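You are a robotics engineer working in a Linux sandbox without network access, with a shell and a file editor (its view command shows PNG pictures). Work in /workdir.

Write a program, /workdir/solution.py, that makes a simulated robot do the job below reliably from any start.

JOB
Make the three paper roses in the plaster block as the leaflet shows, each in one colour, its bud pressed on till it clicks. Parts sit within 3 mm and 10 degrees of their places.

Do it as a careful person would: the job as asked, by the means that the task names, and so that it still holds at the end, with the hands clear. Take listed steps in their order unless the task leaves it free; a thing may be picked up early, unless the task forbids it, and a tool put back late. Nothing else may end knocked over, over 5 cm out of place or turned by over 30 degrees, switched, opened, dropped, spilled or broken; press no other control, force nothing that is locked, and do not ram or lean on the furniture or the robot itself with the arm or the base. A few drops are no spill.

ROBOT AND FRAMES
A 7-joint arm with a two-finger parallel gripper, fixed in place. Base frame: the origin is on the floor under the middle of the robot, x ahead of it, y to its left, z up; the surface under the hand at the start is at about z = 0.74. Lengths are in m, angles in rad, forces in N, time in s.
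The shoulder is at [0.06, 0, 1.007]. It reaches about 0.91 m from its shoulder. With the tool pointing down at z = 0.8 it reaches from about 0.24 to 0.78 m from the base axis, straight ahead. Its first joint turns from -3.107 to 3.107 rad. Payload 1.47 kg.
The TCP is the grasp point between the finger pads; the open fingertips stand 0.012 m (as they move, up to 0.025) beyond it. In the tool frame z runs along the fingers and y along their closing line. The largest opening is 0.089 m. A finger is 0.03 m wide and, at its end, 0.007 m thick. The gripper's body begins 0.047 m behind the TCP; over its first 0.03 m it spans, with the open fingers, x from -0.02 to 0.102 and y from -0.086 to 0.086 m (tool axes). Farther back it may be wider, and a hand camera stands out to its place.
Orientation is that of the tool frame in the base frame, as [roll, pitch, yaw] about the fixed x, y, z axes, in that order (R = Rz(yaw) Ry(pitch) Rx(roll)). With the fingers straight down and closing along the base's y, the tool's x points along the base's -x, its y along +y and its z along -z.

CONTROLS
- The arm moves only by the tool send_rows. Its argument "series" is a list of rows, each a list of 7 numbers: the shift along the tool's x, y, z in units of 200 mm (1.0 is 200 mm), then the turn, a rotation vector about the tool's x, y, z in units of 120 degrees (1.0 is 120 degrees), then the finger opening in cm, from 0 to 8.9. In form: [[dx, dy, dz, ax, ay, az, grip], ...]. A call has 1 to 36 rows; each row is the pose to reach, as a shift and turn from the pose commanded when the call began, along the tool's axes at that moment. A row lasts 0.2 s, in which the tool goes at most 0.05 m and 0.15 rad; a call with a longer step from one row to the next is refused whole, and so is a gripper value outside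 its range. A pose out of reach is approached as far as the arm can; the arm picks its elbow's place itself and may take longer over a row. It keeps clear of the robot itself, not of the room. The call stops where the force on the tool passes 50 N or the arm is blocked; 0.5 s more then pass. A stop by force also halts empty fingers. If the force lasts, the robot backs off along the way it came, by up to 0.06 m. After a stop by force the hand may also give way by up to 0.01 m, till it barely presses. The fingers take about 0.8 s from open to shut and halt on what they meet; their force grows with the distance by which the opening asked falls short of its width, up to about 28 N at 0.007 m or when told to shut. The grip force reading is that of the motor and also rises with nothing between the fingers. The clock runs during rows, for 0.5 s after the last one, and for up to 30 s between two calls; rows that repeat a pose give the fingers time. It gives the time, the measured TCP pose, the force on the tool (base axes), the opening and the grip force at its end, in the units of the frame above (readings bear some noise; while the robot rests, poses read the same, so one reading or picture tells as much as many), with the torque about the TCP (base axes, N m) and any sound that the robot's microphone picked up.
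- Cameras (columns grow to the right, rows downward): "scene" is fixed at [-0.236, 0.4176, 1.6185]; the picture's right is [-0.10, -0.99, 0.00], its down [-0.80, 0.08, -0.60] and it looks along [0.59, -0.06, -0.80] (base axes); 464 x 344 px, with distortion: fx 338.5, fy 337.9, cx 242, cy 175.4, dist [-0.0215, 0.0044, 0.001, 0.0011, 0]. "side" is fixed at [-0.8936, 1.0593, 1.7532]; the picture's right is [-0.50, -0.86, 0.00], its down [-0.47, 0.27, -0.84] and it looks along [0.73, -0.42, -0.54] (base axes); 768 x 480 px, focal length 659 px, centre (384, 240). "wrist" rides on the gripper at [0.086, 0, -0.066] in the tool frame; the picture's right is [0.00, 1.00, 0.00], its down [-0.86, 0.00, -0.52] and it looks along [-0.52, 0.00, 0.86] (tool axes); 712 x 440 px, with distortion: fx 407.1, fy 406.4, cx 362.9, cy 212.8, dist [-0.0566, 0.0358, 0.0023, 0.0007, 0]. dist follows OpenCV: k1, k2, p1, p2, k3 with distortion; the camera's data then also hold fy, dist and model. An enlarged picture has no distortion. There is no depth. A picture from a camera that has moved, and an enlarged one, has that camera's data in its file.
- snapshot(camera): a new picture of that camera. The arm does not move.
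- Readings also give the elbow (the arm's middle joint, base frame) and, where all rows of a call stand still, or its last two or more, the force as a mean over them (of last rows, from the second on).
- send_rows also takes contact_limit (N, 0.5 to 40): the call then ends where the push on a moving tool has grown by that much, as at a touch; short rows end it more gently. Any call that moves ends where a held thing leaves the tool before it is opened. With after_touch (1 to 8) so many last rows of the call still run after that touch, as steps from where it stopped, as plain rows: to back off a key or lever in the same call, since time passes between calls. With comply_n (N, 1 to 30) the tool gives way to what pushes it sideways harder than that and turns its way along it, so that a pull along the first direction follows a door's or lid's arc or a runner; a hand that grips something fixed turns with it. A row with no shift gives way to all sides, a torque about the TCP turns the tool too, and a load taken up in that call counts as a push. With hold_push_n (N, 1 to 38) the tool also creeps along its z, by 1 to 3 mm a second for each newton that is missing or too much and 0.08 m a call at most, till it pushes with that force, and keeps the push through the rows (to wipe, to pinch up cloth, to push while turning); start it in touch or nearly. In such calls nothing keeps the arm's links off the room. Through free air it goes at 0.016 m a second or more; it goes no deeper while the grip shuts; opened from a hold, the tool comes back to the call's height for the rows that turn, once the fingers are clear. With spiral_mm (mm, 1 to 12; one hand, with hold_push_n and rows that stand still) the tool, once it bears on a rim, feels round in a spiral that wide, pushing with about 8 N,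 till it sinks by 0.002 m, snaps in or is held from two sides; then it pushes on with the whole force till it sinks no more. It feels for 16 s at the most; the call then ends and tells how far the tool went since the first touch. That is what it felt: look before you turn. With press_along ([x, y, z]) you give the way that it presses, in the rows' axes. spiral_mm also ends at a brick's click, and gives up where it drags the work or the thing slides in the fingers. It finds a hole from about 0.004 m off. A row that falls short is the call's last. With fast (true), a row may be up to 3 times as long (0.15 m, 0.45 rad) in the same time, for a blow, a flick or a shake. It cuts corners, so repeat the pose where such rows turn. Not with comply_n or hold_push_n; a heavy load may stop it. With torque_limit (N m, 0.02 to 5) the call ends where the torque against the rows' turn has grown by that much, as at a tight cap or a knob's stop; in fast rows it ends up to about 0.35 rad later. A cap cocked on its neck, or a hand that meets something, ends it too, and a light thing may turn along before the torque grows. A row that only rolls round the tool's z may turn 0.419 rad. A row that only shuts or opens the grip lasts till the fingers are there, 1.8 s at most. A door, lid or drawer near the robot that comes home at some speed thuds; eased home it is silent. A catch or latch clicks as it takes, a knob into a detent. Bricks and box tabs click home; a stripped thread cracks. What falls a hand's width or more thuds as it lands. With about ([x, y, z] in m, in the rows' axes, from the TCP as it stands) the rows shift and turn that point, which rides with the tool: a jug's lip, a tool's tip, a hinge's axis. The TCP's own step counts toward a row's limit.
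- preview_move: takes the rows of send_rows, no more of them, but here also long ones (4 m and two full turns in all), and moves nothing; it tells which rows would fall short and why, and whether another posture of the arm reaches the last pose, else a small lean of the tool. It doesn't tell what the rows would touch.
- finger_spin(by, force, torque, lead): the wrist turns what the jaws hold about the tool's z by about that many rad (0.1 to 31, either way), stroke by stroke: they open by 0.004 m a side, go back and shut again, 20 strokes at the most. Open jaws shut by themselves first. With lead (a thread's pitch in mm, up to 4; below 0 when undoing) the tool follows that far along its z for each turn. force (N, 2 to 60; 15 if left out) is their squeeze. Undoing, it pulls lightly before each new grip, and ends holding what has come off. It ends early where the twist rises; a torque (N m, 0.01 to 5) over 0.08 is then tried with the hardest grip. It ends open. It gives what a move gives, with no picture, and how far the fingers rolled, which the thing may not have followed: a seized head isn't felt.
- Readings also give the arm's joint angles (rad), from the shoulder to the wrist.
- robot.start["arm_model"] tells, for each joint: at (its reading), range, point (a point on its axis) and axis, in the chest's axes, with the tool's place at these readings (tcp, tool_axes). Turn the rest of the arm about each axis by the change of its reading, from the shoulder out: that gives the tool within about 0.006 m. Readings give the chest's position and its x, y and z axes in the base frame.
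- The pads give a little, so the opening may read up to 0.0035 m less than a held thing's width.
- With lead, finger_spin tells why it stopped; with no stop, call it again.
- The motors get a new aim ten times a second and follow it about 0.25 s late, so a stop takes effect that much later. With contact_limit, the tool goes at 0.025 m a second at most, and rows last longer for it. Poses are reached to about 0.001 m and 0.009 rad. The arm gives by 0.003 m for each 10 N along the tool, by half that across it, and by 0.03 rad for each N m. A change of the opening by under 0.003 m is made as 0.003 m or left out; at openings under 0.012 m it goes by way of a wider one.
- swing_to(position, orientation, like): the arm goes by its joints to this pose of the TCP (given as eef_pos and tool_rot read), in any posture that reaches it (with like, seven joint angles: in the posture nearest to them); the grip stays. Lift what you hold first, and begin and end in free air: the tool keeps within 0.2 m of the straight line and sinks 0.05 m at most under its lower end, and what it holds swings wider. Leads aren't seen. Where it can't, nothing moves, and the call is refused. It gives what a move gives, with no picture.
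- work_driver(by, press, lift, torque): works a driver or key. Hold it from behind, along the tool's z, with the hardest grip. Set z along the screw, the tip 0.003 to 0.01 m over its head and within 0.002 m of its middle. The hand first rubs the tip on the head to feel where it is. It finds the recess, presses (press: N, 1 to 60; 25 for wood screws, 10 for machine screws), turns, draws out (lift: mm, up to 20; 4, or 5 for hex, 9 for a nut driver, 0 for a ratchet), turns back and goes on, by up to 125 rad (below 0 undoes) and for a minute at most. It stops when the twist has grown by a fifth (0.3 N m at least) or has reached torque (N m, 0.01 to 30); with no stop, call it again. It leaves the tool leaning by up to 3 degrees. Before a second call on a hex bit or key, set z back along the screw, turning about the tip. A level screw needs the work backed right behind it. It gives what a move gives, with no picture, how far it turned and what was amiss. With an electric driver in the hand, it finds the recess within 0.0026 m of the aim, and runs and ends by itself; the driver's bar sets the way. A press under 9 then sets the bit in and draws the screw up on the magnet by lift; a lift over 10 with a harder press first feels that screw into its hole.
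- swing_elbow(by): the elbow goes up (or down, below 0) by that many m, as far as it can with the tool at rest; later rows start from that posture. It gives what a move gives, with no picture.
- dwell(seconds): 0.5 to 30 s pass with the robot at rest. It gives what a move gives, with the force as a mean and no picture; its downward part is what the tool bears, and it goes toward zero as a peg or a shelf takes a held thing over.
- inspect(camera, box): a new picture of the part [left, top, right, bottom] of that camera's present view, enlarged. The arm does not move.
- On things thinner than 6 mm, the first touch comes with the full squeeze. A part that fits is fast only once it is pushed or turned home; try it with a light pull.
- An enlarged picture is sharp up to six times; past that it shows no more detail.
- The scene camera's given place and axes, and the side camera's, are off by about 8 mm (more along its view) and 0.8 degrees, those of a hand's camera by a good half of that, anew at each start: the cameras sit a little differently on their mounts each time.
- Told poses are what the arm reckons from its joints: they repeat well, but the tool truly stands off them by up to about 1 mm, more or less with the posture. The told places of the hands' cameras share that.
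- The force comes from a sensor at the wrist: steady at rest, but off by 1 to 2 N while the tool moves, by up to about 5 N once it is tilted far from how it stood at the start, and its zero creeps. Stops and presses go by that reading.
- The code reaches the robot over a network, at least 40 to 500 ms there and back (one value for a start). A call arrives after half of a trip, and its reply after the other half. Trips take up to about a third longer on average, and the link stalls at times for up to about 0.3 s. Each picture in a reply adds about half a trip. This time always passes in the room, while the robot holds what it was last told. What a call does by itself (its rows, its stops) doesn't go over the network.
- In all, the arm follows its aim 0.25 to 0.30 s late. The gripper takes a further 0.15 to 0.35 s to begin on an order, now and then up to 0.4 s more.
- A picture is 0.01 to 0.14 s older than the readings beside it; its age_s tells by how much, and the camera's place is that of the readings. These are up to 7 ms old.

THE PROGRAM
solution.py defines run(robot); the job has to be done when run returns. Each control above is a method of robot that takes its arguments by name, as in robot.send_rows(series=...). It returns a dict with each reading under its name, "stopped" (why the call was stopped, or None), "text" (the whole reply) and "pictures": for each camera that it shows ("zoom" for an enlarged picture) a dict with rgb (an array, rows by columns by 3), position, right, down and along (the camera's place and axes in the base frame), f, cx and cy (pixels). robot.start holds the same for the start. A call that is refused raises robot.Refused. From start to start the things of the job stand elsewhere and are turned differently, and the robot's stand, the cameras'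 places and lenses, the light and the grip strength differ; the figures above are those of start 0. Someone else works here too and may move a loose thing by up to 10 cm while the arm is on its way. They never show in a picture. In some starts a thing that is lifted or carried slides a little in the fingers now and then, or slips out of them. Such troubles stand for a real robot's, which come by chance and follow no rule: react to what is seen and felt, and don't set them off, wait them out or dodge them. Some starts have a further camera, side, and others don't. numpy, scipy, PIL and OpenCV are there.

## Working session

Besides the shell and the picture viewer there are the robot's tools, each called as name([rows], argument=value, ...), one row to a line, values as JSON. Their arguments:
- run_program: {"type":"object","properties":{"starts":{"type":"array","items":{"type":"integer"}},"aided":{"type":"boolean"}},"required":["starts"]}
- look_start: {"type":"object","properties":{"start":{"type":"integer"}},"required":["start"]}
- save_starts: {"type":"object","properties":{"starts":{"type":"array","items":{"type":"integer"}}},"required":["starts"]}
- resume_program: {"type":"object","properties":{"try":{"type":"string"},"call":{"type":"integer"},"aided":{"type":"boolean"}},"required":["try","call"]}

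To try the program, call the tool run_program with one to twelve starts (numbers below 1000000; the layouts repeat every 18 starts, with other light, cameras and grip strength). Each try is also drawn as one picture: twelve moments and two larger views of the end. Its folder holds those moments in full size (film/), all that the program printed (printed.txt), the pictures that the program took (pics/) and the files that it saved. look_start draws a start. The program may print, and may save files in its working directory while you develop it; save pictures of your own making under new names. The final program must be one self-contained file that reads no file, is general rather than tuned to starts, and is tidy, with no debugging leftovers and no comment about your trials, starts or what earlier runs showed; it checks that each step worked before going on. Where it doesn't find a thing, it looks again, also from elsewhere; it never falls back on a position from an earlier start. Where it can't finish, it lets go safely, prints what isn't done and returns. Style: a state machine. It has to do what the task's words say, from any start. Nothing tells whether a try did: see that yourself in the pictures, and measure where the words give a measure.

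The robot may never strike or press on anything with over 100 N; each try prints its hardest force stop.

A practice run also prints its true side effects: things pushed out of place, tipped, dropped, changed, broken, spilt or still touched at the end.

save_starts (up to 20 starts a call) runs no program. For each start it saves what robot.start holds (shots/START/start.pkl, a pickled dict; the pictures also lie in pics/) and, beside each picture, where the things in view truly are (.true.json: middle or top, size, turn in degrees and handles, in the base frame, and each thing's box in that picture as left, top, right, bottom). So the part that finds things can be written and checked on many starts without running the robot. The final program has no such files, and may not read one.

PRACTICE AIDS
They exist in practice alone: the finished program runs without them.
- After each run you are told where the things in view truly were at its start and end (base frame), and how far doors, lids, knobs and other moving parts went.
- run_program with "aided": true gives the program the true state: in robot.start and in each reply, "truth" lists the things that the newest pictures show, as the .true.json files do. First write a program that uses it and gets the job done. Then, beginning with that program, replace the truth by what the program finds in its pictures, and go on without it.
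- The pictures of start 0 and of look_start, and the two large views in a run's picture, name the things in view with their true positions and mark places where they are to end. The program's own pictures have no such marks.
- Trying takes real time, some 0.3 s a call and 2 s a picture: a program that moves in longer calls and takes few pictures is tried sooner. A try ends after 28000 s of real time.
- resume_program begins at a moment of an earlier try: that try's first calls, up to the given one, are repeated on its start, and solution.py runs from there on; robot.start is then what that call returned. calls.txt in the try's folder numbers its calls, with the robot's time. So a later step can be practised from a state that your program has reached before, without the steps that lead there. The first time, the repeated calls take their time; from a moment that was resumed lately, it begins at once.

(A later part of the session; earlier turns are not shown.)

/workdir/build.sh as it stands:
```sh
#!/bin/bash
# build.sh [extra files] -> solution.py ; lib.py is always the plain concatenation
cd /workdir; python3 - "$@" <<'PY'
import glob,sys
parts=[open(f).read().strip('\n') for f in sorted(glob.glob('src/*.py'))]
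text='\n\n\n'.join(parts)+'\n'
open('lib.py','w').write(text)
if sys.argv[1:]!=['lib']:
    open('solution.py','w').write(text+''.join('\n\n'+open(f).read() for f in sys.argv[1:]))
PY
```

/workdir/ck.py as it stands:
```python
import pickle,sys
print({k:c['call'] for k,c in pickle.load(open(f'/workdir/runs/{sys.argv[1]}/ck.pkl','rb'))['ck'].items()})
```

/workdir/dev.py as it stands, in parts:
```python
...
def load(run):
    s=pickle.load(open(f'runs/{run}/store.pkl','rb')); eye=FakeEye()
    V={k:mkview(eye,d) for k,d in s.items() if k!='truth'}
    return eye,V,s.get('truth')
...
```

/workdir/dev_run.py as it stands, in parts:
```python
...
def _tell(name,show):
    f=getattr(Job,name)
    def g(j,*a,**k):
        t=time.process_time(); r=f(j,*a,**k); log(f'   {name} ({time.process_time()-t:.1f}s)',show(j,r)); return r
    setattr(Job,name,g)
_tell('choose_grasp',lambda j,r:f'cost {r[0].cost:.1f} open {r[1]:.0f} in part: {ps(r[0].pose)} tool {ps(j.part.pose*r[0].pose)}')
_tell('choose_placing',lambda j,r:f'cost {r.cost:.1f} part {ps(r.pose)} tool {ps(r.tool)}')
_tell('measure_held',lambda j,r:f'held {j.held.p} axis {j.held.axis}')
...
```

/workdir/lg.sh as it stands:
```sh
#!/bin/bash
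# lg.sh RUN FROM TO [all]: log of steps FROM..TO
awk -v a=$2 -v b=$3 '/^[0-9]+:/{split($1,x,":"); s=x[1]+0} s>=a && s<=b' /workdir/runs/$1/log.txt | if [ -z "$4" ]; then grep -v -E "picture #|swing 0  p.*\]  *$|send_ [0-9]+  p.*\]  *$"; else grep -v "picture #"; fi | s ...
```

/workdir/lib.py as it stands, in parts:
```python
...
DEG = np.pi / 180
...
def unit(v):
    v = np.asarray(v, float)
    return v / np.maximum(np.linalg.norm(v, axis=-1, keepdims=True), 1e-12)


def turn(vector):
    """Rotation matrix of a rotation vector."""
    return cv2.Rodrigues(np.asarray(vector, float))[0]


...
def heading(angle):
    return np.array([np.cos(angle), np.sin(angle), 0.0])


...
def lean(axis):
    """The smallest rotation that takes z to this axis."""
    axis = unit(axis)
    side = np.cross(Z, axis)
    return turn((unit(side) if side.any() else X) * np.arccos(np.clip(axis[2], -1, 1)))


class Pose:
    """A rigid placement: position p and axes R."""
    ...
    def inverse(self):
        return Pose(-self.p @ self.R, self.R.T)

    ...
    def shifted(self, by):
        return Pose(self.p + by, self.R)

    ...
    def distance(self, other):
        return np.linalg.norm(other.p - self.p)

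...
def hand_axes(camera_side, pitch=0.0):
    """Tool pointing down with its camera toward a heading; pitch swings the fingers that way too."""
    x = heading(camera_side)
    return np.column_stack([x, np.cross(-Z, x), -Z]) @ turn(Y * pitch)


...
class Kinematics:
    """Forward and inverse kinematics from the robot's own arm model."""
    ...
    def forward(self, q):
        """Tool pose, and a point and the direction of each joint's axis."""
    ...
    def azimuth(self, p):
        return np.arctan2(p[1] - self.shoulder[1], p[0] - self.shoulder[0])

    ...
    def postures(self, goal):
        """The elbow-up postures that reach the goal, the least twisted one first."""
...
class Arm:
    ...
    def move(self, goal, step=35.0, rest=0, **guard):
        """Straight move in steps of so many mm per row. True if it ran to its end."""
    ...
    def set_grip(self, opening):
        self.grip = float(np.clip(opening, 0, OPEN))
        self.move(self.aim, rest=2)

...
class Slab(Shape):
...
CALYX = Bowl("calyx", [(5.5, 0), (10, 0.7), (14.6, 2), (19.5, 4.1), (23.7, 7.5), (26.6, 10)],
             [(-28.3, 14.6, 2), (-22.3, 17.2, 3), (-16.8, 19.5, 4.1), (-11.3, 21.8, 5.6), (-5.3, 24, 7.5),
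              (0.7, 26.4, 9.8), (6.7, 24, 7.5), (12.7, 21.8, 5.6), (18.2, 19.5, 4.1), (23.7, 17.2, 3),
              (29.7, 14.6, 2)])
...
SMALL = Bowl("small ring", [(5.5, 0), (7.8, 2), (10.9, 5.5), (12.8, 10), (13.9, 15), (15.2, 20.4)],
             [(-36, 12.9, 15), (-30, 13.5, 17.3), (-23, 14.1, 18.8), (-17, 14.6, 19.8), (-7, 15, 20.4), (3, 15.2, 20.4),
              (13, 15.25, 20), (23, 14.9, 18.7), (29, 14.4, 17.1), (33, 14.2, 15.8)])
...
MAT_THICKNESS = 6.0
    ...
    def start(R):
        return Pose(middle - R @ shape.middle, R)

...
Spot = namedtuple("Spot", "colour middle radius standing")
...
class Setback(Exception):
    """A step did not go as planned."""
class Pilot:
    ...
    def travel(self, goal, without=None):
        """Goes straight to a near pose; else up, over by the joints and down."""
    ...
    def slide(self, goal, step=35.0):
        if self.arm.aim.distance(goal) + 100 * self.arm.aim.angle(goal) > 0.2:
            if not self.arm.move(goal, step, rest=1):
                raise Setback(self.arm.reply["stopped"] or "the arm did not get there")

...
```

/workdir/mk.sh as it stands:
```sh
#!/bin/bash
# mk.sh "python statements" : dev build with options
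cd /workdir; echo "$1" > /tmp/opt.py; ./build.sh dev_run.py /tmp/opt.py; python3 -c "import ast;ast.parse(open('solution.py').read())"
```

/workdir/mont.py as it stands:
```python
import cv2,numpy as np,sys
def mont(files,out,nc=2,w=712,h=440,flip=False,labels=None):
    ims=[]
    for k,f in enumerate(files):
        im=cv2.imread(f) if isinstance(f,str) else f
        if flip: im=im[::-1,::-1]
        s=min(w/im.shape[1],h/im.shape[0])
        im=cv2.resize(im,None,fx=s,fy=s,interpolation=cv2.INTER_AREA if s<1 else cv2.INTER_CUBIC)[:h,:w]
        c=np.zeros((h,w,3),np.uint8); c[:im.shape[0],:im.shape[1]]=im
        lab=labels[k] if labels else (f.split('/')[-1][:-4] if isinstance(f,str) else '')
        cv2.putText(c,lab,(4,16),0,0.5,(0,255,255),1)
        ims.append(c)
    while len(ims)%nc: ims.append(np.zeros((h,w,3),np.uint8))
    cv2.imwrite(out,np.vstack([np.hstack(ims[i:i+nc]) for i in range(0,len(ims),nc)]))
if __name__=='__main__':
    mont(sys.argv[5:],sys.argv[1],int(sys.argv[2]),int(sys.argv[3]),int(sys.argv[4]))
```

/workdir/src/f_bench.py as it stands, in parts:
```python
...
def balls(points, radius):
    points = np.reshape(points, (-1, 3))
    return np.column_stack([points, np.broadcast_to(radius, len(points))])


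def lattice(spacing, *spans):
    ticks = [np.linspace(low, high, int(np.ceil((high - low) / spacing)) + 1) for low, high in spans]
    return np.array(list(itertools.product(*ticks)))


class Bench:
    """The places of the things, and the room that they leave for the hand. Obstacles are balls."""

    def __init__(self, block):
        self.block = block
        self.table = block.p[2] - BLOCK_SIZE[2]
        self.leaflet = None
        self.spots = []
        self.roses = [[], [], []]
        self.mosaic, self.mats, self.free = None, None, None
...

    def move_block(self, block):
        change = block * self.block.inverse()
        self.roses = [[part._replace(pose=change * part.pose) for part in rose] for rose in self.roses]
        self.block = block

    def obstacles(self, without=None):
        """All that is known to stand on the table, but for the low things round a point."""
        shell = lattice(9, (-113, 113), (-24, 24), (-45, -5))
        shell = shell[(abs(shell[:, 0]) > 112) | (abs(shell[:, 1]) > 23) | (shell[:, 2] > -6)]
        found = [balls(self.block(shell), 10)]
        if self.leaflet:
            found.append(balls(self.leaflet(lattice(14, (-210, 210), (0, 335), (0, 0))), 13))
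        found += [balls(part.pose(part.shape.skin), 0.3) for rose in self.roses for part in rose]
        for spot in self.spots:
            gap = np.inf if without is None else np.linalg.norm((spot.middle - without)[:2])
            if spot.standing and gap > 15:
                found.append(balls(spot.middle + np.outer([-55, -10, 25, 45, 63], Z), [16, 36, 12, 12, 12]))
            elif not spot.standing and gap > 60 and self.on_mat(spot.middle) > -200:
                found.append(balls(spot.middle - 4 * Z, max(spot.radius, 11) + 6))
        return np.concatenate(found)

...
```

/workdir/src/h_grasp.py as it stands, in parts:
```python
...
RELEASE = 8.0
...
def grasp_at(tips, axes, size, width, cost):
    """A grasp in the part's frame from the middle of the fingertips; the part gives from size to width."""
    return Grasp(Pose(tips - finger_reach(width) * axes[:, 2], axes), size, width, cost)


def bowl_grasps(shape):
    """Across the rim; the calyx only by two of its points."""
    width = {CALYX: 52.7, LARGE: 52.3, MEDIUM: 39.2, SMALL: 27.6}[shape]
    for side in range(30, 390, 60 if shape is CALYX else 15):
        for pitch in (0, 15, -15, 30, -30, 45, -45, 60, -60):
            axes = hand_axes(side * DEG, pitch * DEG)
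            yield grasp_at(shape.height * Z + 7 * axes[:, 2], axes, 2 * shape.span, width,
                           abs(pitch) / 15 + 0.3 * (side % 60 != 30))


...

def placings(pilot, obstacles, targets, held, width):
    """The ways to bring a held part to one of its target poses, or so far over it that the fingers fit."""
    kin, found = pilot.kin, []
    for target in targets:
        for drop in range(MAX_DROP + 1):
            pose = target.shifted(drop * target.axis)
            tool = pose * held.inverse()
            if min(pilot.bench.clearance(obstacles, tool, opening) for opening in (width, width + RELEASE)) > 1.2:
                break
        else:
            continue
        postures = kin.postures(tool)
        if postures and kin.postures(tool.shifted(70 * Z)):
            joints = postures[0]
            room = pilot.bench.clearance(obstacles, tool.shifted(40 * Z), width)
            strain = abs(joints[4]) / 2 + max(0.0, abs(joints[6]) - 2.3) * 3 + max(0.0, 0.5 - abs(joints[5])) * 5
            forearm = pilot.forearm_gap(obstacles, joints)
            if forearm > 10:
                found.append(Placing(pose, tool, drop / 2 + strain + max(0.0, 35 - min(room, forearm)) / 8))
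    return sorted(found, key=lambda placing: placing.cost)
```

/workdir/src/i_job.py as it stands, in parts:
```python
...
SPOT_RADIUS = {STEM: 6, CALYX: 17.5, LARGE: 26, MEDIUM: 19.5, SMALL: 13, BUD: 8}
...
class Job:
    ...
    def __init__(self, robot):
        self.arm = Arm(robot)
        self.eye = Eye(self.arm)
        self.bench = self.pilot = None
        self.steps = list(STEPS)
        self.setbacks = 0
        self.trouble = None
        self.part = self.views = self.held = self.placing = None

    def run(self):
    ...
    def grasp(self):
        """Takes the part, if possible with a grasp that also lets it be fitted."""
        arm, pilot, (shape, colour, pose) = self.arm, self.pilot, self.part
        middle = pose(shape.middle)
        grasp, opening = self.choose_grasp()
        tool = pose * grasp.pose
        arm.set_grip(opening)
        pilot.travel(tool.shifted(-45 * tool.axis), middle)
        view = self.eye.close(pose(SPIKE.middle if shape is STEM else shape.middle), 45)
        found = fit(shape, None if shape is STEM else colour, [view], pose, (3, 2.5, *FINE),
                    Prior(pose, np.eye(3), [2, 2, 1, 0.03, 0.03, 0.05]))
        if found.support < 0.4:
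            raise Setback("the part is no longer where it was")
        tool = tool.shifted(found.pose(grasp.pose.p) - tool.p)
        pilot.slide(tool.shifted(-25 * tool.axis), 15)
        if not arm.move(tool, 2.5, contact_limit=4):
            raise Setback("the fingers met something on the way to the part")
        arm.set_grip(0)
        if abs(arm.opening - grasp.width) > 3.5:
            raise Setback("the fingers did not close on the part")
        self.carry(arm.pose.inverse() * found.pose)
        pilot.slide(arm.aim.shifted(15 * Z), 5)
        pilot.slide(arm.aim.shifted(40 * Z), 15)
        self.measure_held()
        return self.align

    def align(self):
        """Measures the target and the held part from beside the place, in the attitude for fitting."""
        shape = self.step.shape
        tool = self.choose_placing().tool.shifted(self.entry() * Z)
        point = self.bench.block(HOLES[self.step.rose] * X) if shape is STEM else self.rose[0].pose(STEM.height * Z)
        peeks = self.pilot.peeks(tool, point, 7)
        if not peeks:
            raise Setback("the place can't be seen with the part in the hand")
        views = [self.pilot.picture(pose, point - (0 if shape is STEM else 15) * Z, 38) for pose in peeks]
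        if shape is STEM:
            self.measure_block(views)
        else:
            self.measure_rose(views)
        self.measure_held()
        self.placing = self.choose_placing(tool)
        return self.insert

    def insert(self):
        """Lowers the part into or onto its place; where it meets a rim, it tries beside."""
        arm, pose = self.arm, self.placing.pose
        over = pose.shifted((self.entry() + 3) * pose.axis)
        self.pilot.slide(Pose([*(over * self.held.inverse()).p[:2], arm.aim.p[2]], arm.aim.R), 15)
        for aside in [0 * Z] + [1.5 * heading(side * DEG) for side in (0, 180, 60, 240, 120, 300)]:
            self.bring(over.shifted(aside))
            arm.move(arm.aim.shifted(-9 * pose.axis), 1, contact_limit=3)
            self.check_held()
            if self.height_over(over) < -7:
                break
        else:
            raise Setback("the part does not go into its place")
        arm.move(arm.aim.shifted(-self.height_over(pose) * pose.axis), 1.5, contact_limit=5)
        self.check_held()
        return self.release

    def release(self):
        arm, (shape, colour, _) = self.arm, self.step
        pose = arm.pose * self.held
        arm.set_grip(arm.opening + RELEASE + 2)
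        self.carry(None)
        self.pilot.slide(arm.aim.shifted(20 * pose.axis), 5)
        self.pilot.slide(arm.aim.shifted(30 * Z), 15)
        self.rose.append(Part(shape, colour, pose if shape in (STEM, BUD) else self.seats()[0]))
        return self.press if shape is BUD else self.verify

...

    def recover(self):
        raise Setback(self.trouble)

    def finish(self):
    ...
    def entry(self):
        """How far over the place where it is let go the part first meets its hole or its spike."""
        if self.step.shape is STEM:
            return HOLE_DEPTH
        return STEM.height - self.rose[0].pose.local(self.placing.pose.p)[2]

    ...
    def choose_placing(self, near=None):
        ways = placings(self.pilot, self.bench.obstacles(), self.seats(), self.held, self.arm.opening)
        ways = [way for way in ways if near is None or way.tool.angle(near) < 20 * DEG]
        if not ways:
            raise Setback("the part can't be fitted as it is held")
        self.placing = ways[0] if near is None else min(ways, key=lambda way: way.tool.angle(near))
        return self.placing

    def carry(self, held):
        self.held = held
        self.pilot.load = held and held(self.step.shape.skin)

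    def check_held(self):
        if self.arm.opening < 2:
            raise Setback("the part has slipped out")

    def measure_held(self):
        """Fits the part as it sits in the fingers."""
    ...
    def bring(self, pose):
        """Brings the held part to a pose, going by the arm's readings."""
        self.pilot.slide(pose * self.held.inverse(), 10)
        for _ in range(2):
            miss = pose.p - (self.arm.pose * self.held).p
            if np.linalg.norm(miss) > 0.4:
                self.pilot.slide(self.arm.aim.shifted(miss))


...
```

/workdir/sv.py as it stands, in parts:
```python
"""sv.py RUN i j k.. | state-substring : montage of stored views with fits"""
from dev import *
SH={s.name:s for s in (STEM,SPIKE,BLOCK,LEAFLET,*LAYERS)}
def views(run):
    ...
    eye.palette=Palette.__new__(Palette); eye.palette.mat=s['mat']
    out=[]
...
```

```bash
cd /workdir && python3 - <<'EOF'
p='src/i_job.py'; s=open(p).read()
s=s.replace('''        for _ in range(2):
            miss = pose.p - (self.arm.pose * self.held).p
            if np.linalg.norm(miss) > 0.4:
                self.pilot.slide(self.arm.aim.shifted(miss))
''','''        for _ in range(3):
            miss = (pose.p - (self.arm.pose * self.held).p) * [1, 1, 0]
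            if np.linalg.norm(miss) < 0.5:
                break
            self.pilot.slide(goal.shifted(3 * unit(miss)))
            self.pilot.slide(goal)
''').replace('''        """Brings the held part to a pose, going by the arm's readings."""
        self.pilot.slide(pose * self.held.inverse(), 10)
''','''        """Brings the held part to a pose; where the joints stick short of it, comes from the other side."""
        goal = pose * self.held.inverse()
        self.pilot.slide(goal, 10)
''')
s=s.replace("[1.5 * heading(side * DEG) for","[1.3 * heading(side * DEG) for")
s=s.replace('''        tool = self.choose_placing().tool.shifted(self.entry() * Z)
''','''        if not self.choose_placing():
            return self.set_down
        tool = self.placing.tool.shifted(self.entry() * Z)
''')
s=s.replace('''        self.placing = self.choose_placing(tool)
        return self.insert
''','''        if not self.choose_placing(tool):
            raise Setback("the part has shifted in the fingers")
        return self.insert
''')
s=s.replace('''        ways = [way for way in ways if near is None or way.tool.angle(near) < 20 * DEG]
        if not ways:
            raise Setback("the part can't be fitted as it is held")
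        self.placing = ways[0] if near is None else min(ways, key=lambda way: way.tool.angle(near))
        return self.placing
''','''        if near:
            ways = sorted((way for way in ways if way.tool.angle(near) < 20 * DEG), key=lambda way: way.tool.angle(near))
        self.placing = ways[0] if ways else None
        return self.placing
''')
s=s.replace('''    def recover(self):
        raise Setback(self.trouble)
''','''    def set_down(self):
        """Lays the part on a free place, from where it can be taken with a better grasp."""
        arm, (shape, colour, _) = self.arm, self.step
        way = resting_way(self.pilot, shape, self.held)
        if way is None:
            raise Setback("there is no place to lay the part down")
        self.pilot.travel(way.tool.shifted(40 * Z))
        self.measure_held()
        self.pilot.slide(way.tool.shifted(12 * Z), 10)
        arm.move(way.tool.shifted(-2 * Z), 1, contact_limit=2.5)
        middle = (arm.pose * self.held)(shape.middle)
        self.let_go(Z)
        self.bench.spots.append(Spot(colour, middle, SPOT_RADIUS[shape], False))
        return self.locate

    def recover(self):
        """Gets the hand clear and goes on from what it holds."""
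        arm = self.arm
        if self.held is None or arm.opening < 2:
            self.let_go(-arm.aim.axis)
            return self.survey
        arm.move(arm.aim.shifted(45 * Z), 10, rest=1)
        self.measure_held()
        return self.align if self.setbacks % 3 else self.set_down
''')
s=s.replace('''        arm.set_grip(arm.opening + RELEASE + 2)
        self.carry(None)
        self.pilot.slide(arm.aim.shifted(20 * pose.axis), 5)
        self.pilot.slide(arm.aim.shifted(30 * Z), 15)
''','''        self.let_go(pose.axis)
''')
s=s.replace('''    def check_held(self):''','''    def let_go(self, away):
        """Opens the fingers a little, if they are shut, and draws the hand off."""
        if self.arm.grip == 0:
            self.arm.set_grip(self.arm.opening + RELEASE + 2)
        self.carry(None)
        self.pilot.slide(self.arm.aim.shifted(20 * away), 5)
        self.pilot.slide(self.arm.aim.shifted(30 * Z), 15)

    def check_held(self):''')
open(p,'w').write(s)

p='src/h_grasp.py'; s=open(p).read()
s+='''

def resting_way(pilot, shape, held):
    """The best way to lay a held part on a free place: a bowl as upright as can be, others on their side."""
    bench, obstacles, found = pilot.bench, pilot.bench.obstacles(), []
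    for rank, place in enumerate(bench.free_places(pilot.kin.shoulder, shape.radius)):
        for side, share in itertools.product(np.arange(0, 360, 30) * DEG, (1, 0.75, 0.5, 0.25)):
            axes = hand_axes(side) @ held.R
            wanted = Z if isinstance(shape, Bowl) else unit(axes[:, 2] * [1, 1, 0] + 1e-6 * X)
            angle = np.arccos(np.clip(axes[:, 2] @ wanted, -1, 1))
            axes = turn(unit(np.cross(axes[:, 2], wanted)) * angle * share) @ axes
            pose = Pose(place - axes @ shape.middle, axes)
            pose = pose.shifted((place[2] - pose(shape.skin)[:, 2].min()) * Z)
            inward = max(0.0, -pose.axis @ heading(pilot.kin.azimuth(place)))
            found.append((rank + (1 - share) * angle / (5 * DEG) + 6 * inward, pose))
    best = None
    for cost, pose in sorted(found, key=lambda entry: entry[0]):
        if best and cost >= best.cost:
            break
        for way in placings(pilot, obstacles, [pose], held, pilot.arm.opening, Z):
            if best is None or cost + way.cost < best.cost:
                best = way._replace(cost=cost + way.cost)
    return best
'''
s=s.replace("def placings(pilot, obstacles, targets, held, width):","def placings(pilot, obstacles, targets, held, width):")
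s=s.replace("pose = target.shifted(drop * target.axis)","pose = target.shifted(drop * Z)").replace("pilot.arm.opening, Z):","pilot.arm.opening):")
s=s.replace('''    for side in range(30, 390, 60 if shape is CALYX else 15):
        for pitch in (0, 15, -15, 30, -30, 45, -45, 60, -60):
            axes = hand_axes(side * DEG, pitch * DEG)
            yield grasp_at(shape.height * Z + 7 * axes[:, 2], axes, 2 * shape.span, width,
                           abs(pitch) / 15 + 0.3 * (side % 60 != 30))
''','''    for side in range(30, 390, 60 if shape is CALYX else 15):
        for pitch, depth in [(0, 4.5)] + [(pitch, 7) for pitch in (0, 15, -15, 30, -30, 45, -45, 60, -60)]:
            axes = hand_axes(side * DEG, pitch * DEG)
            yield grasp_at(shape.height * Z + depth * axes[:, 2], axes, 2 * shape.span, width,
                           abs(pitch) / 15 + 0.3 * (side % 60 != 30) + 7 - depth)
''')
s=s.replace("MEDIUM: 39.2, SMALL: 27.6","MEDIUM: 40.5, SMALL: 28.0")
open(p,'w').write(s)

p='src/f_bench.py'; s=open(p).read()
s=s.replace('''    def move_block(self''','''    def free_places(self, shoulder, radius):
        """A few places on the mats with room for a part, within easy reach."""
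        cells = self.mosaic.place(np.moveaxis(np.indices(self.mosaic.shape), 0, -1))
        room = cv2.distanceTransform(self.free, cv2.DIST_L2, 5) * self.mosaic.cell
        for spot in self.spots:
            room = np.minimum(room, np.linalg.norm(cells - spot.middle[:2], axis=2) - spot.radius)
        reach = np.linalg.norm(cells - shoulder[:2], axis=2)
        score = np.where(room > radius + 8, np.minimum(room, radius + 35) - 0.15 * abs(reach - 520), -np.inf)
        places = []
        while len(places) < 5 and score.max() > -np.inf:
            place = cells[np.unravel_index(score.argmax(), score.shape)]
            places.append(np.r_[place, self.table + MAT_THICKNESS])
            score[np.linalg.norm(cells - place, axis=2) < 60] = -np.inf
        return places

    def move_block(self''')
open(p,'w').write(s)

p='dev_run.py'; s=open(p).read()
s=s.replace("_tell('choose_placing',lambda j,r:f'cost","_tell('bring',lambda j,r:f'err {j.arm.pose.p-j.arm.aim.p} part err {(j.arm.pose*j.held).p-(j.arm.aim*j.held).p}')\n_tell('choose_placing',lambda j,r:r and f'cost")
open(p,'w').write(s)
EOF
./mk.sh "DEV['resume']=('011_start7',11); TRIES=0"
```

```text
(no output)
```

resume_program(try="011_start7", call=437, aided=true)

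```text
start 7: the program ran to its end; ended at 692 s after 71 calls; force stops 0; side effects: none; picture: runs/012_start7/film.png
truly, at the start (base frame, m): plaster block middle [0.365, 0.428, 0.765], turned -157.0 degrees; rose stem middle [0.143, 0.729, 0.815], turned -44.0 degrees; green calyx middle [0.142, 0.598, 0.763], turned -44.0 degrees; red large petal ring middle [0.218, 0.516, 0.758], turned 133.0 degrees; red medium petal ring middle [0.579, 0.166, 0.757], turned -61.0 degrees; red small petal ring middle [0.13, 0.39, 0.752], turned -80.0 degrees; rose stem middle [0.273, 0.604, 0.815], turned -44.0 degrees; green calyx middle [0.141, 0.467, 0.763], turned -44.0 degrees; cream large petal ring middle [0.208, 0.666, 0.767], turned -44.0 degrees; cream medium petal ring middle [0.448, 0.127, 0.756], turned 171.0 degrees; cream small petal ring middle [0.587, 0.369, 0.756], turned 143.0 degrees; rose stem middle [0.595, 0.304, 0.815], turned -41.0 degrees; green calyx middle [0.731, 0.186, 0.763], turned -41.0 degrees; pink large petal ring middle [0.532, 0.232, 0.767], turned -41.0 degrees; pink medium petal ring middle [0.153, 0.807, 0.753], turned 141.0 degrees; pink small petal ring middle [0.646, 0.079, 0.756], turned -33.0 degrees
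truly, at the end (base frame, m): plaster block middle [0.365, 0.428, 0.765], turned -157.0 degrees; rose stem middle [0.438, 0.459, 0.824], turned 23.0 degrees; green calyx middle [0.29, 0.397, 0.868], turned 84.0 degrees; red large petal ring middle [0.291, 0.397, 0.877], turned 53.0 degrees; red medium petal ring middle [0.291, 0.397, 0.883], turned -96.0 degrees; red small petal ring middle [0.13, 0.39, 0.752], turned -80.0 degrees; rose stem middle [0.365, 0.428, 0.824], turned 24.0 degrees; green calyx middle [0.364, 0.429, 0.868], turned 144.0 degrees; cream large petal ring middle [0.365, 0.428, 0.877], turned -67.0 degrees; cream medium petal ring middle [0.365, 0.428, 0.883], turned -97.0 degrees; cream small petal ring middle [0.587, 0.369, 0.756], turned 143.0 degrees; rose stem middle [0.291, 0.397, 0.824], turned 23.0 degrees; green calyx middle [0.438, 0.46, 0.868], turned 83.0 degrees; pink large petal ring middle [0.437, 0.46, 0.877], turned -67.0 degrees; pink small petal ring middle [0.646, 0.079, 0.756], turned -33.0 degrees; red rose bud middle [0.646, 0.029, 0.754], turned 134.0 degrees
SETBACK 12:grasp small ring call 508: the arm did not get there
Not done: 6 parts are not fitted (the arm did not get there).
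END left 6 calls 508 pictures 16 t 692 real 151 cpu 10
```

```bash
cd /workdir && ./lg.sh 012_start7 11 12 all | tail -75
```

```text
 measure_held (0.0s) held [-16.6 0.04 27.35] axis [ 0.87 0.01 -0.5 ]
11:align medium ring 2 call 453 t 606 real 30
 choose_placing (0.2s) None
11:set_down medium ring 2 call 453 t 606 real 30
 454 send_ 6 p [145.8 759.5 975.3] w 41.5 F [-1.3 0.6 0.6] 
 455 swing 0 p [503.9 541.4 967.9] w 41.5 F [-1. 1.6 0.6] 
 456 swing 0 p [569.7 92.9 967.6] w 41.5 F [-1.1 2.1 0.8] 
 457 send_ 6 p [570.8 92.6 812.9] w 41.5 F [-0.9 1.9 1.1] 
 fit medium ring #[4] sup 0.95 det 0.92 n 116 [586.41 92.25 785.09] tilt 0.4 spin -30.4 moved [0.03 0.04 0.14] 0.3deg
 measure_held (0.0s) held [-16.48 0.02 27.31] axis [ 0.87 0.01 -0.5 ]
 459 send_ 4 p [570.5 92.5 785.1] w 41.5 F [-1.1 1.8 0.9] 
 460 send_ 14 {'contact_limit': 2.5} p [570.7 92.2 773.8] w 41.5 F [-1. 1.6 1.9] STOP 14 
 461 send_ 3 p [570.7 92.2 773.8] w 51.9 F [-0.8 1.4 1.2] 
 462 send_ 5 p [570.5 92.6 793.6] w 51.9 F [-1.1 1.9 1.3] 
 463 send_ 4 p [570.8 92.4 823.5] w 51.9 F [-1. 1.9 1.1] 
11:locate medium ring 2 call 463 t 625 real 59
 464 send_ 6 p [511.9 132.1 908.6] w 51.9 F [-0.7 0.9 0.8] 
 466 send_ 5 p [530.7 23.5 908.8] w 51.9 F [-0.7 0.8 0.8] 
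 recognise medium ring #[5, 6] sup 0.95 det 0.93 n 272 [586.89 91.63 746.73] tilt 0.3 spin -30.3 
11:grasp medium ring 2 call 467 t 630 real 65
 choose_grasp (2.5s) cost 0.0 open 56 in part: [ 0. 0. 37.24] tilt 180.0 spin -30.0 tool [586.8 91.49 783.97] tilt 179.7 spin -64.4
 468 send_ 3 p [530.6 23.9 908.8] w 56.8 F [-0.6 0.9 0.7] 
 469 send_ 6 p [586.6 91.7 828.8] w 56.8 F [-0.2 -0.5 -0.1] 
 fit medium ring #[7] sup 0.92 det 0.91 n 160 [586.97 91.77 745.99] tilt 0.3 spin -30.6 moved [ 0.15 0.14 -0.74] 0.5deg
 471 send_ 3 p [587.6 92.1 808.5] w 56.8 F [-0.4 -0.6 0.1] 
 472 send_ 11 {'contact_limit': 4} p [587.3 91.9 783.3] w 56.8 F [-0.4 -0.6 0.1] 
 473 send_ 3 p [587.3 92. 783.3] w 41.5 F [-0.6 -0.6 0.1] 
 474 send_ 4 p [586.7 92. 797.9] w 41.5 F [-0.5 -0.5 0. ] 
 475 send_ 4 p [587.4 91.7 838.7] w 41.5 F [-0.4 -0.5 0.1] 
 fit medium ring #[8] sup 0.85 det 0.90 n 142 [586.67 91.89 801.06] tilt 1.2 spin -30.5 moved [-0.4 0.25 -0.33] 1.0deg
 measure_held (0.0s) held [-0.83 -0.03 37.64] axis [ 0.01 0.02 -1. ]
11:align medium ring 2 call 476 t 647 real 87
 choose_placing (0.1s) cost 1.0 part [437.37 459.43 874.85] tilt 0.1 spin -96.9 tool [438.08 459.11 912.49] tilt 179.1 spin -17.2
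 477 send_ 5 p [587. 91.4 977.3] w 41.5 F [-0.6 -0.3 0.2] 
 478 swing 0 p [528.6 298.4 951.5] w 41.5 F [-0.2 -1. -0.1] 
 479 swing 0 p [399. 475.3 977.3] w 41.5 F [-0.4 -0.6 0. ] 
 480 send_ 2 p [399.1 474.9 962.1] w 41.5 F [-0.3 -0.5 0. ] 
 482 send_ 3 p [455. 498.5 961.2] w 41.5 F [-0.3 -0.5 0. ] 
 fit large ring #[9, 10] sup 0.91 det 0.83 n 271 [436.6 460.17 868.05] tilt 0.3 spin 53.0 moved [-0.5 0.26 -0.06] 0.4deg
 fit spike #[9, 10] sup 0.91 det 0.00 n 91 [437.23 460.12 754.51] tilt 0.1 spin 22.9 moved [ 0.15 0.29 -0.28] 0.0deg
 fit medium ring #[11] sup 0.73 det 0.56 n 143 [454.18 498.88 923.52] tilt 0.1 spin -97.0 moved [-0.01 0.05 -0.05] 0.2deg
 measure_held (0.0s) held [-0.84 0.01 37.69] axis [ 0.01 0.02 -1. ]
 choose_placing (0.1s) cost 1.0 part [437.07 460.01 874.51] tilt 0.1 spin -96.9 tool [437.87 459.63 912.19] tilt 179.1 spin -31.2
11:insert medium ring 2 call 484 t 656 real 104
 485 send_ 4 p [438.1 459.3 960.9] w 41.5 F [-0.3 -0.5 -0.2] 
 486 send_ 4 p [438.2 459.7 934.4] w 41.5 F [-0.5 -0.8 0. ] 
 bring (0.0s) err [0.36 0.09 0.21] part err [0.28 0.05 0.21]
 487 send_ 9 {'contact_limit': 3} p [438.2 459.6 925.2] w 41.5 F [-0.5 -0.5 -0.1] 
 488 send_ 9 {'contact_limit': 5} p [438.5 459.8 912.1] w 41.5 F [-0.4 -0.6 0. ] 
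11:release medium ring 2 call 488 t 664 real 116
 489 send_ 3 p [438.5 459.7 912.1] w 51.6 F [-0.5 -0.6 0.1] 
 490 send_ 6 p [438.6 459.9 933. ] w 51.6 F [-0.4 -0.6 -0.1] 
 491 send_ 4 p [438.3 459.4 962.3] w 51.6 F [-0.5 -0.5 -0.1] 
11:verify medium ring 2 call 491 t 668 real 122
 492 send_ 3 p [398.4 475.7 963.6] w 51.6 F [-0.3 -0.5 0.1] 
 494 send_ 3 p [453.9 499.1 961.4] w 51.6 F [-0.1 -0.4 -0.2] 
 fit medium ring #[12, 13] sup 0.90 det 0.81 n 272 [437.46 459.76 872.95] tilt 0.2 spin 22.3 moved [ 0.37 -0.26 0.44] 0.8deg
12:locate small ring 0 call 495 t 671 real 126
 496 send_ 2 p [453.4 499.5 963.2] w 51.6 F [-0.5 -0.4 0. ] 
 497 swing 0 p [389.8 492.5 964. ] w 51.6 F [-0.9 -0.5 0. ] 
 498 swing 0 p [327.3 478.3 965.2] w 51.6 F [-0.6 -0.9 -0.1] 
 499 swing 0 p [264.6 459.4 967.1] w 51.6 F [-0.6 -0.8 0. ] 
 500 swing 0 p [203.8 435.5 966.7] w 51.6 F [-0.6 -1.2 -0.3] 
 501 send_ 3 p [203.8 435.8 910.3] w 51.6 F [-0.8 -1.2 -0.4] 
 503 send_ 5 p [185. 326.9 910.4] w 51.6 F [-0.5 -1.1 -0.4] 
 recognise small ring #[14, 15] sup 0.83 det 0.78 n 310 [134.24 395.5 742.48] tilt 42.9 spin -28.9 
12:grasp small ring 0 call 504 t 683 real 141
 choose_grasp (3.1s) cost 2.8 open 42 in part: [ 0. 0. 41.02] tilt 180.0 spin -75.0 tool [115.12 375.14 772.51] tilt 137.1 spin -132.5
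 505 send_ 3 p [184.8 327.2 910.3] w 42.9 F [-0.8 -1.1 -0.6] 
 506 send_ 3 p [184.6 327.3 967.8] w 42.9 F [-0.6 -1. -0.8] 
 507 swing 0 p [ 113.7 521.3 1015. ] w 42.9 F [-1.9 0.8 -0.2] 
 REFUSED 508 swing_to it found no way there; nothing moved
SETBACK 12:grasp small ring call 508: the arm did not get there
12:give_up small ring 0 call 508 t 692 real 151
END left 6 calls 508 pictures 16 t 692 real 151 cpu 10
```

View /workdir/runs/012_start7/film.png

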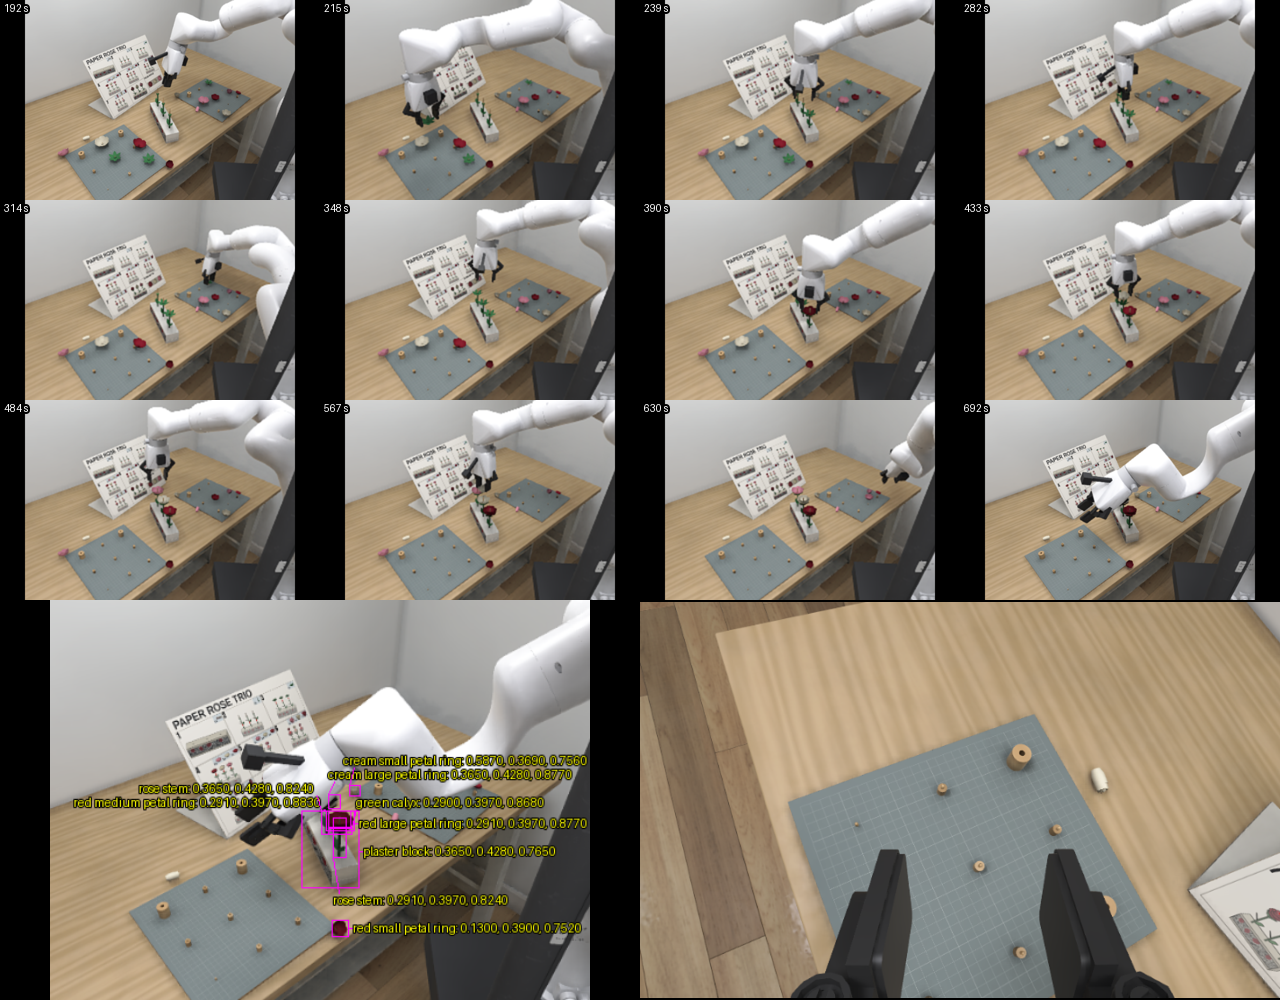

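```bash
cd /workdir && cat > t_k.py <<'EOF'
from dev import *
s=pickle.load(open('runs/012_start7/ck.pkl','rb')); kin=Kinematics(s['start'])
part=Pose([134.24,395.5,742.48])
tool=Pose([115.12,375.14,772.51],lean(unit([19.1,20.4,-30]))@turn(Z*-132.5*DEG))
print(ps if 0 else '',tool.tilt/DEG)
for up in (0,30,100,170):
    for q in kin.postures(tool.shifted(up*Z)):
        t,p,a=kin.forward(q); print(up,q,p[3],p[5],p[6],np.linalg.norm(p[5]-kin.shoulder))
EOF
python3 t_k.py; ls runs/00[2-8]*/printed.txt | xargs grep -l -i "preview\|would" 
```

```text
 137.03026491357238
0 [ 1.99  0.45  0.    2.77  1.11 -0.78  0.1 ] [ -10.98  158.67 1248.61] [-32.6  206.99 901.51] [ 45.34 300.58 882.11] 250.17141572977158
0 [ 1.57  0.08  0.    2.72 -2.01  0.54  2.68] [  59.87   75.47 1294.96] [ 59.21 264.93 999.36] [ 45.34 300.58 882.11] 265.0447840774301
30 [ 2.01  0.32  0.    2.76  1.26 -0.73 -0.07] [  -0.62  128.01 1268.79] [-42.35 216.03 931.46] [ 45.34 300.56 912.1 ] 250.78334849491534
30 [ 1.56 -0.05  0.    2.75 -1.88  0.5   2.52] [  60.69   38.73 1302.16] [  63.71  254.13 1024.9 ] [ 45.35 300.55 912.12] 254.78652732254452
100 [ 2.03  0.07  0.    2.67  1.67 -0.7  -0.59] [  28.02   64.92 1295.74] [ -62.75  248.43 1010.49] [ 45.35 300.58 982.11] 277.2146742727483
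170 [ 2.   -0.1   0.    2.52  2.   -0.77 -1.07] [  51.18   19.71 1303.9 ] [ -66.76  279.17 1098.84] [  45.34  300.58 1052.11] 320.14253491772917
runs/005_start2/printed.txt
```

View /workdir/start0/pics/000_side.png

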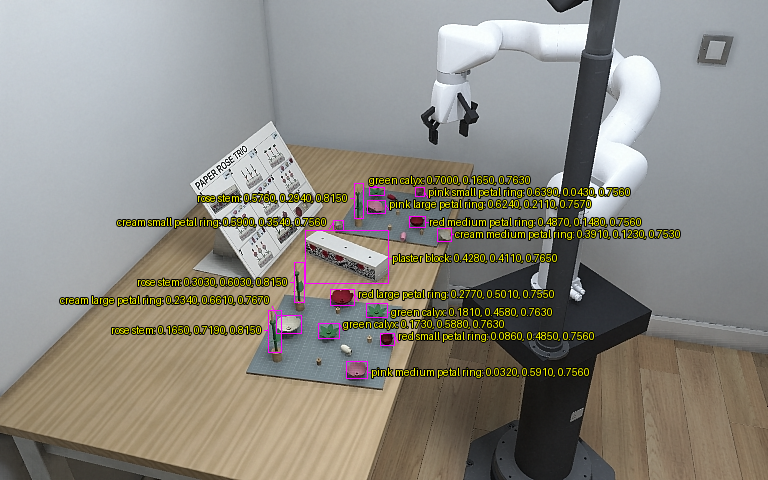

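```bash
cd /workdir && cat > t_k.py <<'EOF'
from dev import *
ims=[]
for i in range(18):
    s=pickle.load(open(f'shots/{i}/start.pkl','rb')); P=s['pictures']
    print(i,'scene',P['scene']['position'],'chest',s['chest position'],'eef',s['eef_pos'],s['joint angles'][0])
    if 'side' in P:
        ims.append(P['side']['rgb'][...,::-1].copy())
        if i==0:
            p=P['side']; A=np.column_stack([p['right'],p['down'],p['along']])
            for uv in [(550,348),(600,5)]:
                r=A@[(uv[0]-p['cx'])/p['f'],(uv[1]-p['cy'])/p['f'],1]
                print(uv,[np.round(p['position']+r*(z-p['position'][2])/r[2],3) for z in (0,0.74,1.5)])
mont(ims[:9],'v/a.png',3,500,312)
EOF
python3 t_k.py; grep -i -A3 "would\|preview" runs/005_start2/printed.txt | head -20 | cut -c1-400
```

```text
0 scene [-0.24  0.42  1.62] chest [0.0001, 0.0001, 1.007] eef [0.4219, 0.0967, 1.0441] 1.525
(550, 348) [array([ 0.45, -0.48,  0.  ]), array([-0.12,  0.17,  0.74]), array([-0.7 ,  0.84,  1.5 ])]
(600, 5) [array([ 4.37, -4.75,  0.  ]), array([ 2.15, -2.3 ,  0.74]), array([-0.13,  0.22,  1.5 ])]
1 scene [-0.68  0.69  1.56] chest [-0.0, 0.0001, 1.007] eef [0.2641, 0.3007, 1.0124] 0.981
2 scene [0.18 0.67 1.49] chest [0.0002, -0.0001, 1.0071] eef [0.5048, 0.0298, 1.0157] 1.595
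3 scene [-0.33  0.3   1.6 ] chest [0.0, 0.0001, 1.0071] eef [0.3912, -0.0159, 1.0719] 1.421
4 scene [ 0.31 -0.7   1.56] chest [0.0001, 0.0, 1.007] eef [0.3831, 0.0807, 1.0582] 1.182
5 scene [0.01 0.73 1.39] chest [0.0002, -0.0001, 1.0069] eef [0.4217, -0.2972, 1.0074] -0.665
6 scene [-0.01 -0.64  1.41] chest [-0.0, 0.0, 1.0072] eef [0.3742, 0.115, 1.0758] 1.213
7 scene [-0.42  0.37  1.45] chest [0.0002, 0.0, 1.007] eef [0.2899, 0.4207, 1.0406] 1.025
8 scene [0.17 0.54 1.6 ] chest [0.0, -0.0, 1.0069] eef [0.4153, -0.3115, 1.0251] -0.696
9 scene [-0.08 -0.62  1.46] chest [0.0001, 0.0002, 1.0071] eef [0.4294, 0.317, 1.0104] 0.675
10 scene [-0.02  0.72  1.46] chest [0.0001, -0.0001, 1.0069] eef [0.3983, -0.2358, 1.0911] -0.695
11 scene [ 0.68 -0.39  1.48] chest [-0.0001, -0.0, 1.0071] eef [0.2522, 0.3945, 1.0281] 1.093
12 scene [ 0.45 -0.52  1.96] chest [-0.0002, -0.0001, 1.0071] eef [0.206, 0.3131, 1.0664] 1.08
13 scene [0.06 0.82 1.9 ] chest [0.0, 0.0001, 1.007] eef [0.4563, -0.0768, 1.0223] -0.693
14 scene [0.17 0.66 1.48] chest [0.0002, -0.0, 1.007] eef [0.3916, -0.0243, 1.0572] 1.419
15 scene [ 0.56 -0.28  1.57] chest [0.0, 0.0002, 1.0071] eef [0.2045, 0.4718, 1.0568] 1.258
16 scene [-0.17  0.6   1.59] chest [-0.0, 0.0001, 1.007] eef [0.4312, 0.0222, 1.0897] 1.393
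17 scene [-0.02  0.78  1.4 ] chest [0.0, 0.0002, 1.0069] eef [0.4395, -0.1446, 1.0082] -0.785
would fall short: row 1 (row 1: the arm would meet the robot's body; short by 0.0 m and 0.855 rad; another posture of the arm reaches the last pose)
swing [-0.1106 -0.3977 -0.      2.1931  0.      1.346   1.1463] 3.776145223382867e-16 got [-0.101, -0.4, -0.007, 2.196, -0.003, 1.342, 1.145] 6.6 [0.     0.     0.0001]
108 40 [-0.251, 0.278, -0.229, 1.74, 0.298, 1.382, 0.686] [-0.001  -0.0004 -0.0011] 8.6
108 60 [-0.045, -0.051, -0.126, 2.182, -0.035, 1.004, 1.107] [0.0002 0.0009 0.0001] 10.8
```

View /workdir/v/a.png

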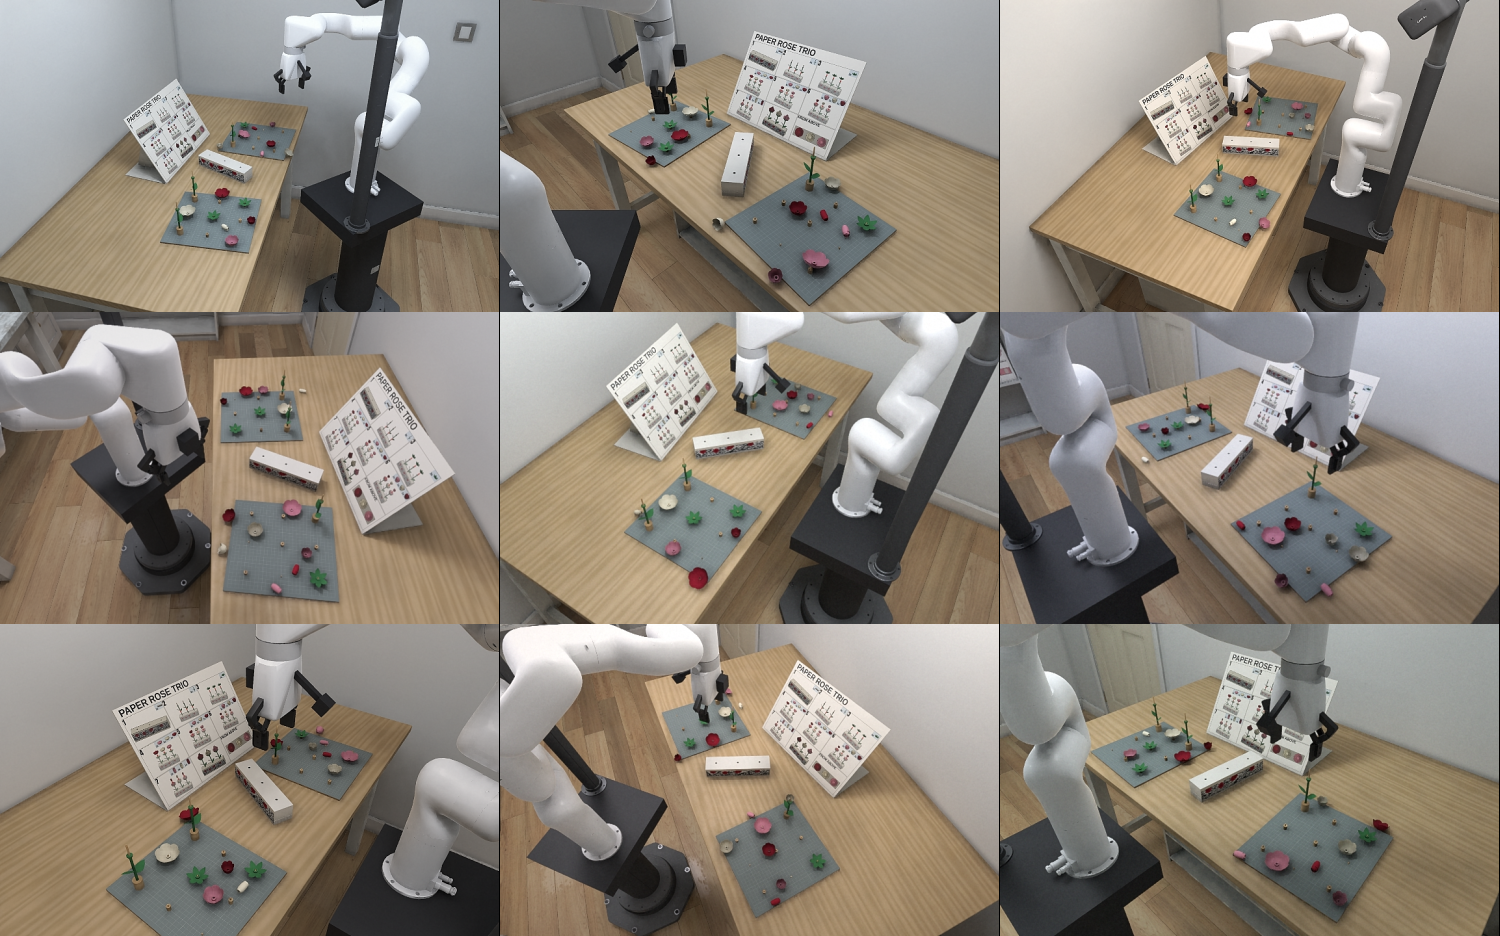

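```bash
cd /workdir
python3 - <<'EOF'
p='src/f_bench.py'; s=open(p).read()
s=s.replace('''class Bench:
''','''ROBOT_BODY = np.r_[balls(lattice(35, (-125, -125), (180, 180), (740, 1500)), 35),
                   balls(lattice(35, (60, 60), (0, 0), (740, 1010)), 70)]


class Bench:
''')
s=s.replace("found = [balls(self.block(shell), 10)]","found = [ROBOT_BODY, balls(self.block(shell), 10)]")
open(p,'w').write(s)
p='src/i_job.py'; s=open(p).read()
s=s.replace('''        self.trouble = None
''','''        self.trouble = None
        self.tried = []
''')
s=s.replace('''        tool = pose * grasp.pose
        arm.set_grip(opening)
''','''        tool = pose * grasp.pose
        self.tried.append(tool)
        arm.set_grip(opening)
''')
s=s.replace('''        self.setbacks = 0
        return self.locate if self.steps''','''        self.setbacks, self.tried = 0, []
        return self.locate if self.steps''')
s=s.replace('''            tool = pose * grasp.pose
            if all(''','''            tool = pose * grasp.pose
            cost += 4 * sum(tool.distance(old) < 30 and tool.angle(old) < 25 * DEG for old in self.tried)
            if all(''')
open(p,'w').write(s)
EOF
python3 ck.py 012_start7; ./mk.sh "DEV['resume']=('012_start7',12); TRIES=0"
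```

```text
{11: 437, 12: 495}
```

resume_program(try="012_start7", call=495, aided=true)

```text
start 7: the program ran to its end; ended at 913 s after 149 calls; force stops 0; side effects: roses bud0 is still touched; picture: runs/013_start7/film.png
truly, at the start (base frame, m): plaster block middle [0.365, 0.428, 0.765], turned -157.0 degrees; rose stem middle [0.143, 0.729, 0.815], turned -44.0 degrees; green calyx middle [0.142, 0.598, 0.763], turned -44.0 degrees; red large petal ring middle [0.218, 0.516, 0.758], turned 133.0 degrees; red medium petal ring middle [0.579, 0.166, 0.757], turned -61.0 degrees; red small petal ring middle [0.13, 0.39, 0.752], turned -80.0 degrees; rose stem middle [0.273, 0.604, 0.815], turned -44.0 degrees; green calyx middle [0.141, 0.467, 0.763], turned -44.0 degrees; cream large petal ring middle [0.208, 0.666, 0.767], turned -44.0 degrees; cream medium petal ring middle [0.448, 0.127, 0.756], turned 171.0 degrees; cream small petal ring middle [0.587, 0.369, 0.756], turned 143.0 degrees; rose stem middle [0.595, 0.304, 0.815], turned -41.0 degrees; green calyx middle [0.731, 0.186, 0.763], turned -41.0 degrees; pink large petal ring middle [0.532, 0.232, 0.767], turned -41.0 degrees; pink medium petal ring middle [0.153, 0.807, 0.753], turned 141.0 degrees; pink small petal ring middle [0.646, 0.079, 0.756], turned -33.0 degrees
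truly, at the end (base frame, m): plaster block middle [0.365, 0.428, 0.765], turned -157.0 degrees; rose stem middle [0.439, 0.46, 0.825], turned 23.0 degrees; green calyx middle [0.29, 0.397, 0.868], turned 83.0 degrees; red large petal ring middle [0.291, 0.397, 0.877], turned 53.0 degrees; red medium petal ring middle [0.291, 0.397, 0.883], turned -96.0 degrees; red small petal ring middle [0.291, 0.397, 0.888], turned -127.0 degrees; rose stem middle [0.365, 0.427, 0.825], turned 23.0 degrees; green calyx middle [0.365, 0.426, 0.868], turned 144.0 degrees; cream large petal ring middle [0.366, 0.426, 0.877], turned -68.0 degrees; cream medium petal ring middle [0.366, 0.426, 0.883], turned -97.0 degrees; cream small petal ring middle [0.366, 0.426, 0.888], turned 173.0 degrees; rose stem middle [0.291, 0.397, 0.824], turned 23.0 degrees; green calyx middle [0.439, 0.461, 0.868], turned 83.0 degrees; pink large petal ring middle [0.439, 0.461, 0.877], turned -67.0 degrees; pink medium petal ring middle [0.44, 0.461, 0.883], turned 23.0 degrees; pink small petal ring middle [0.44, 0.461, 0.888], turned -7.0 degrees
SETBACK 15:align bud call 644: the place can't be seen with the part in the hand
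Not done: 3 parts are not fitted (the place can't be seen with the part in the hand).
END left 3 calls 644 pictures 36 t 913 real 369 cpu 49
```

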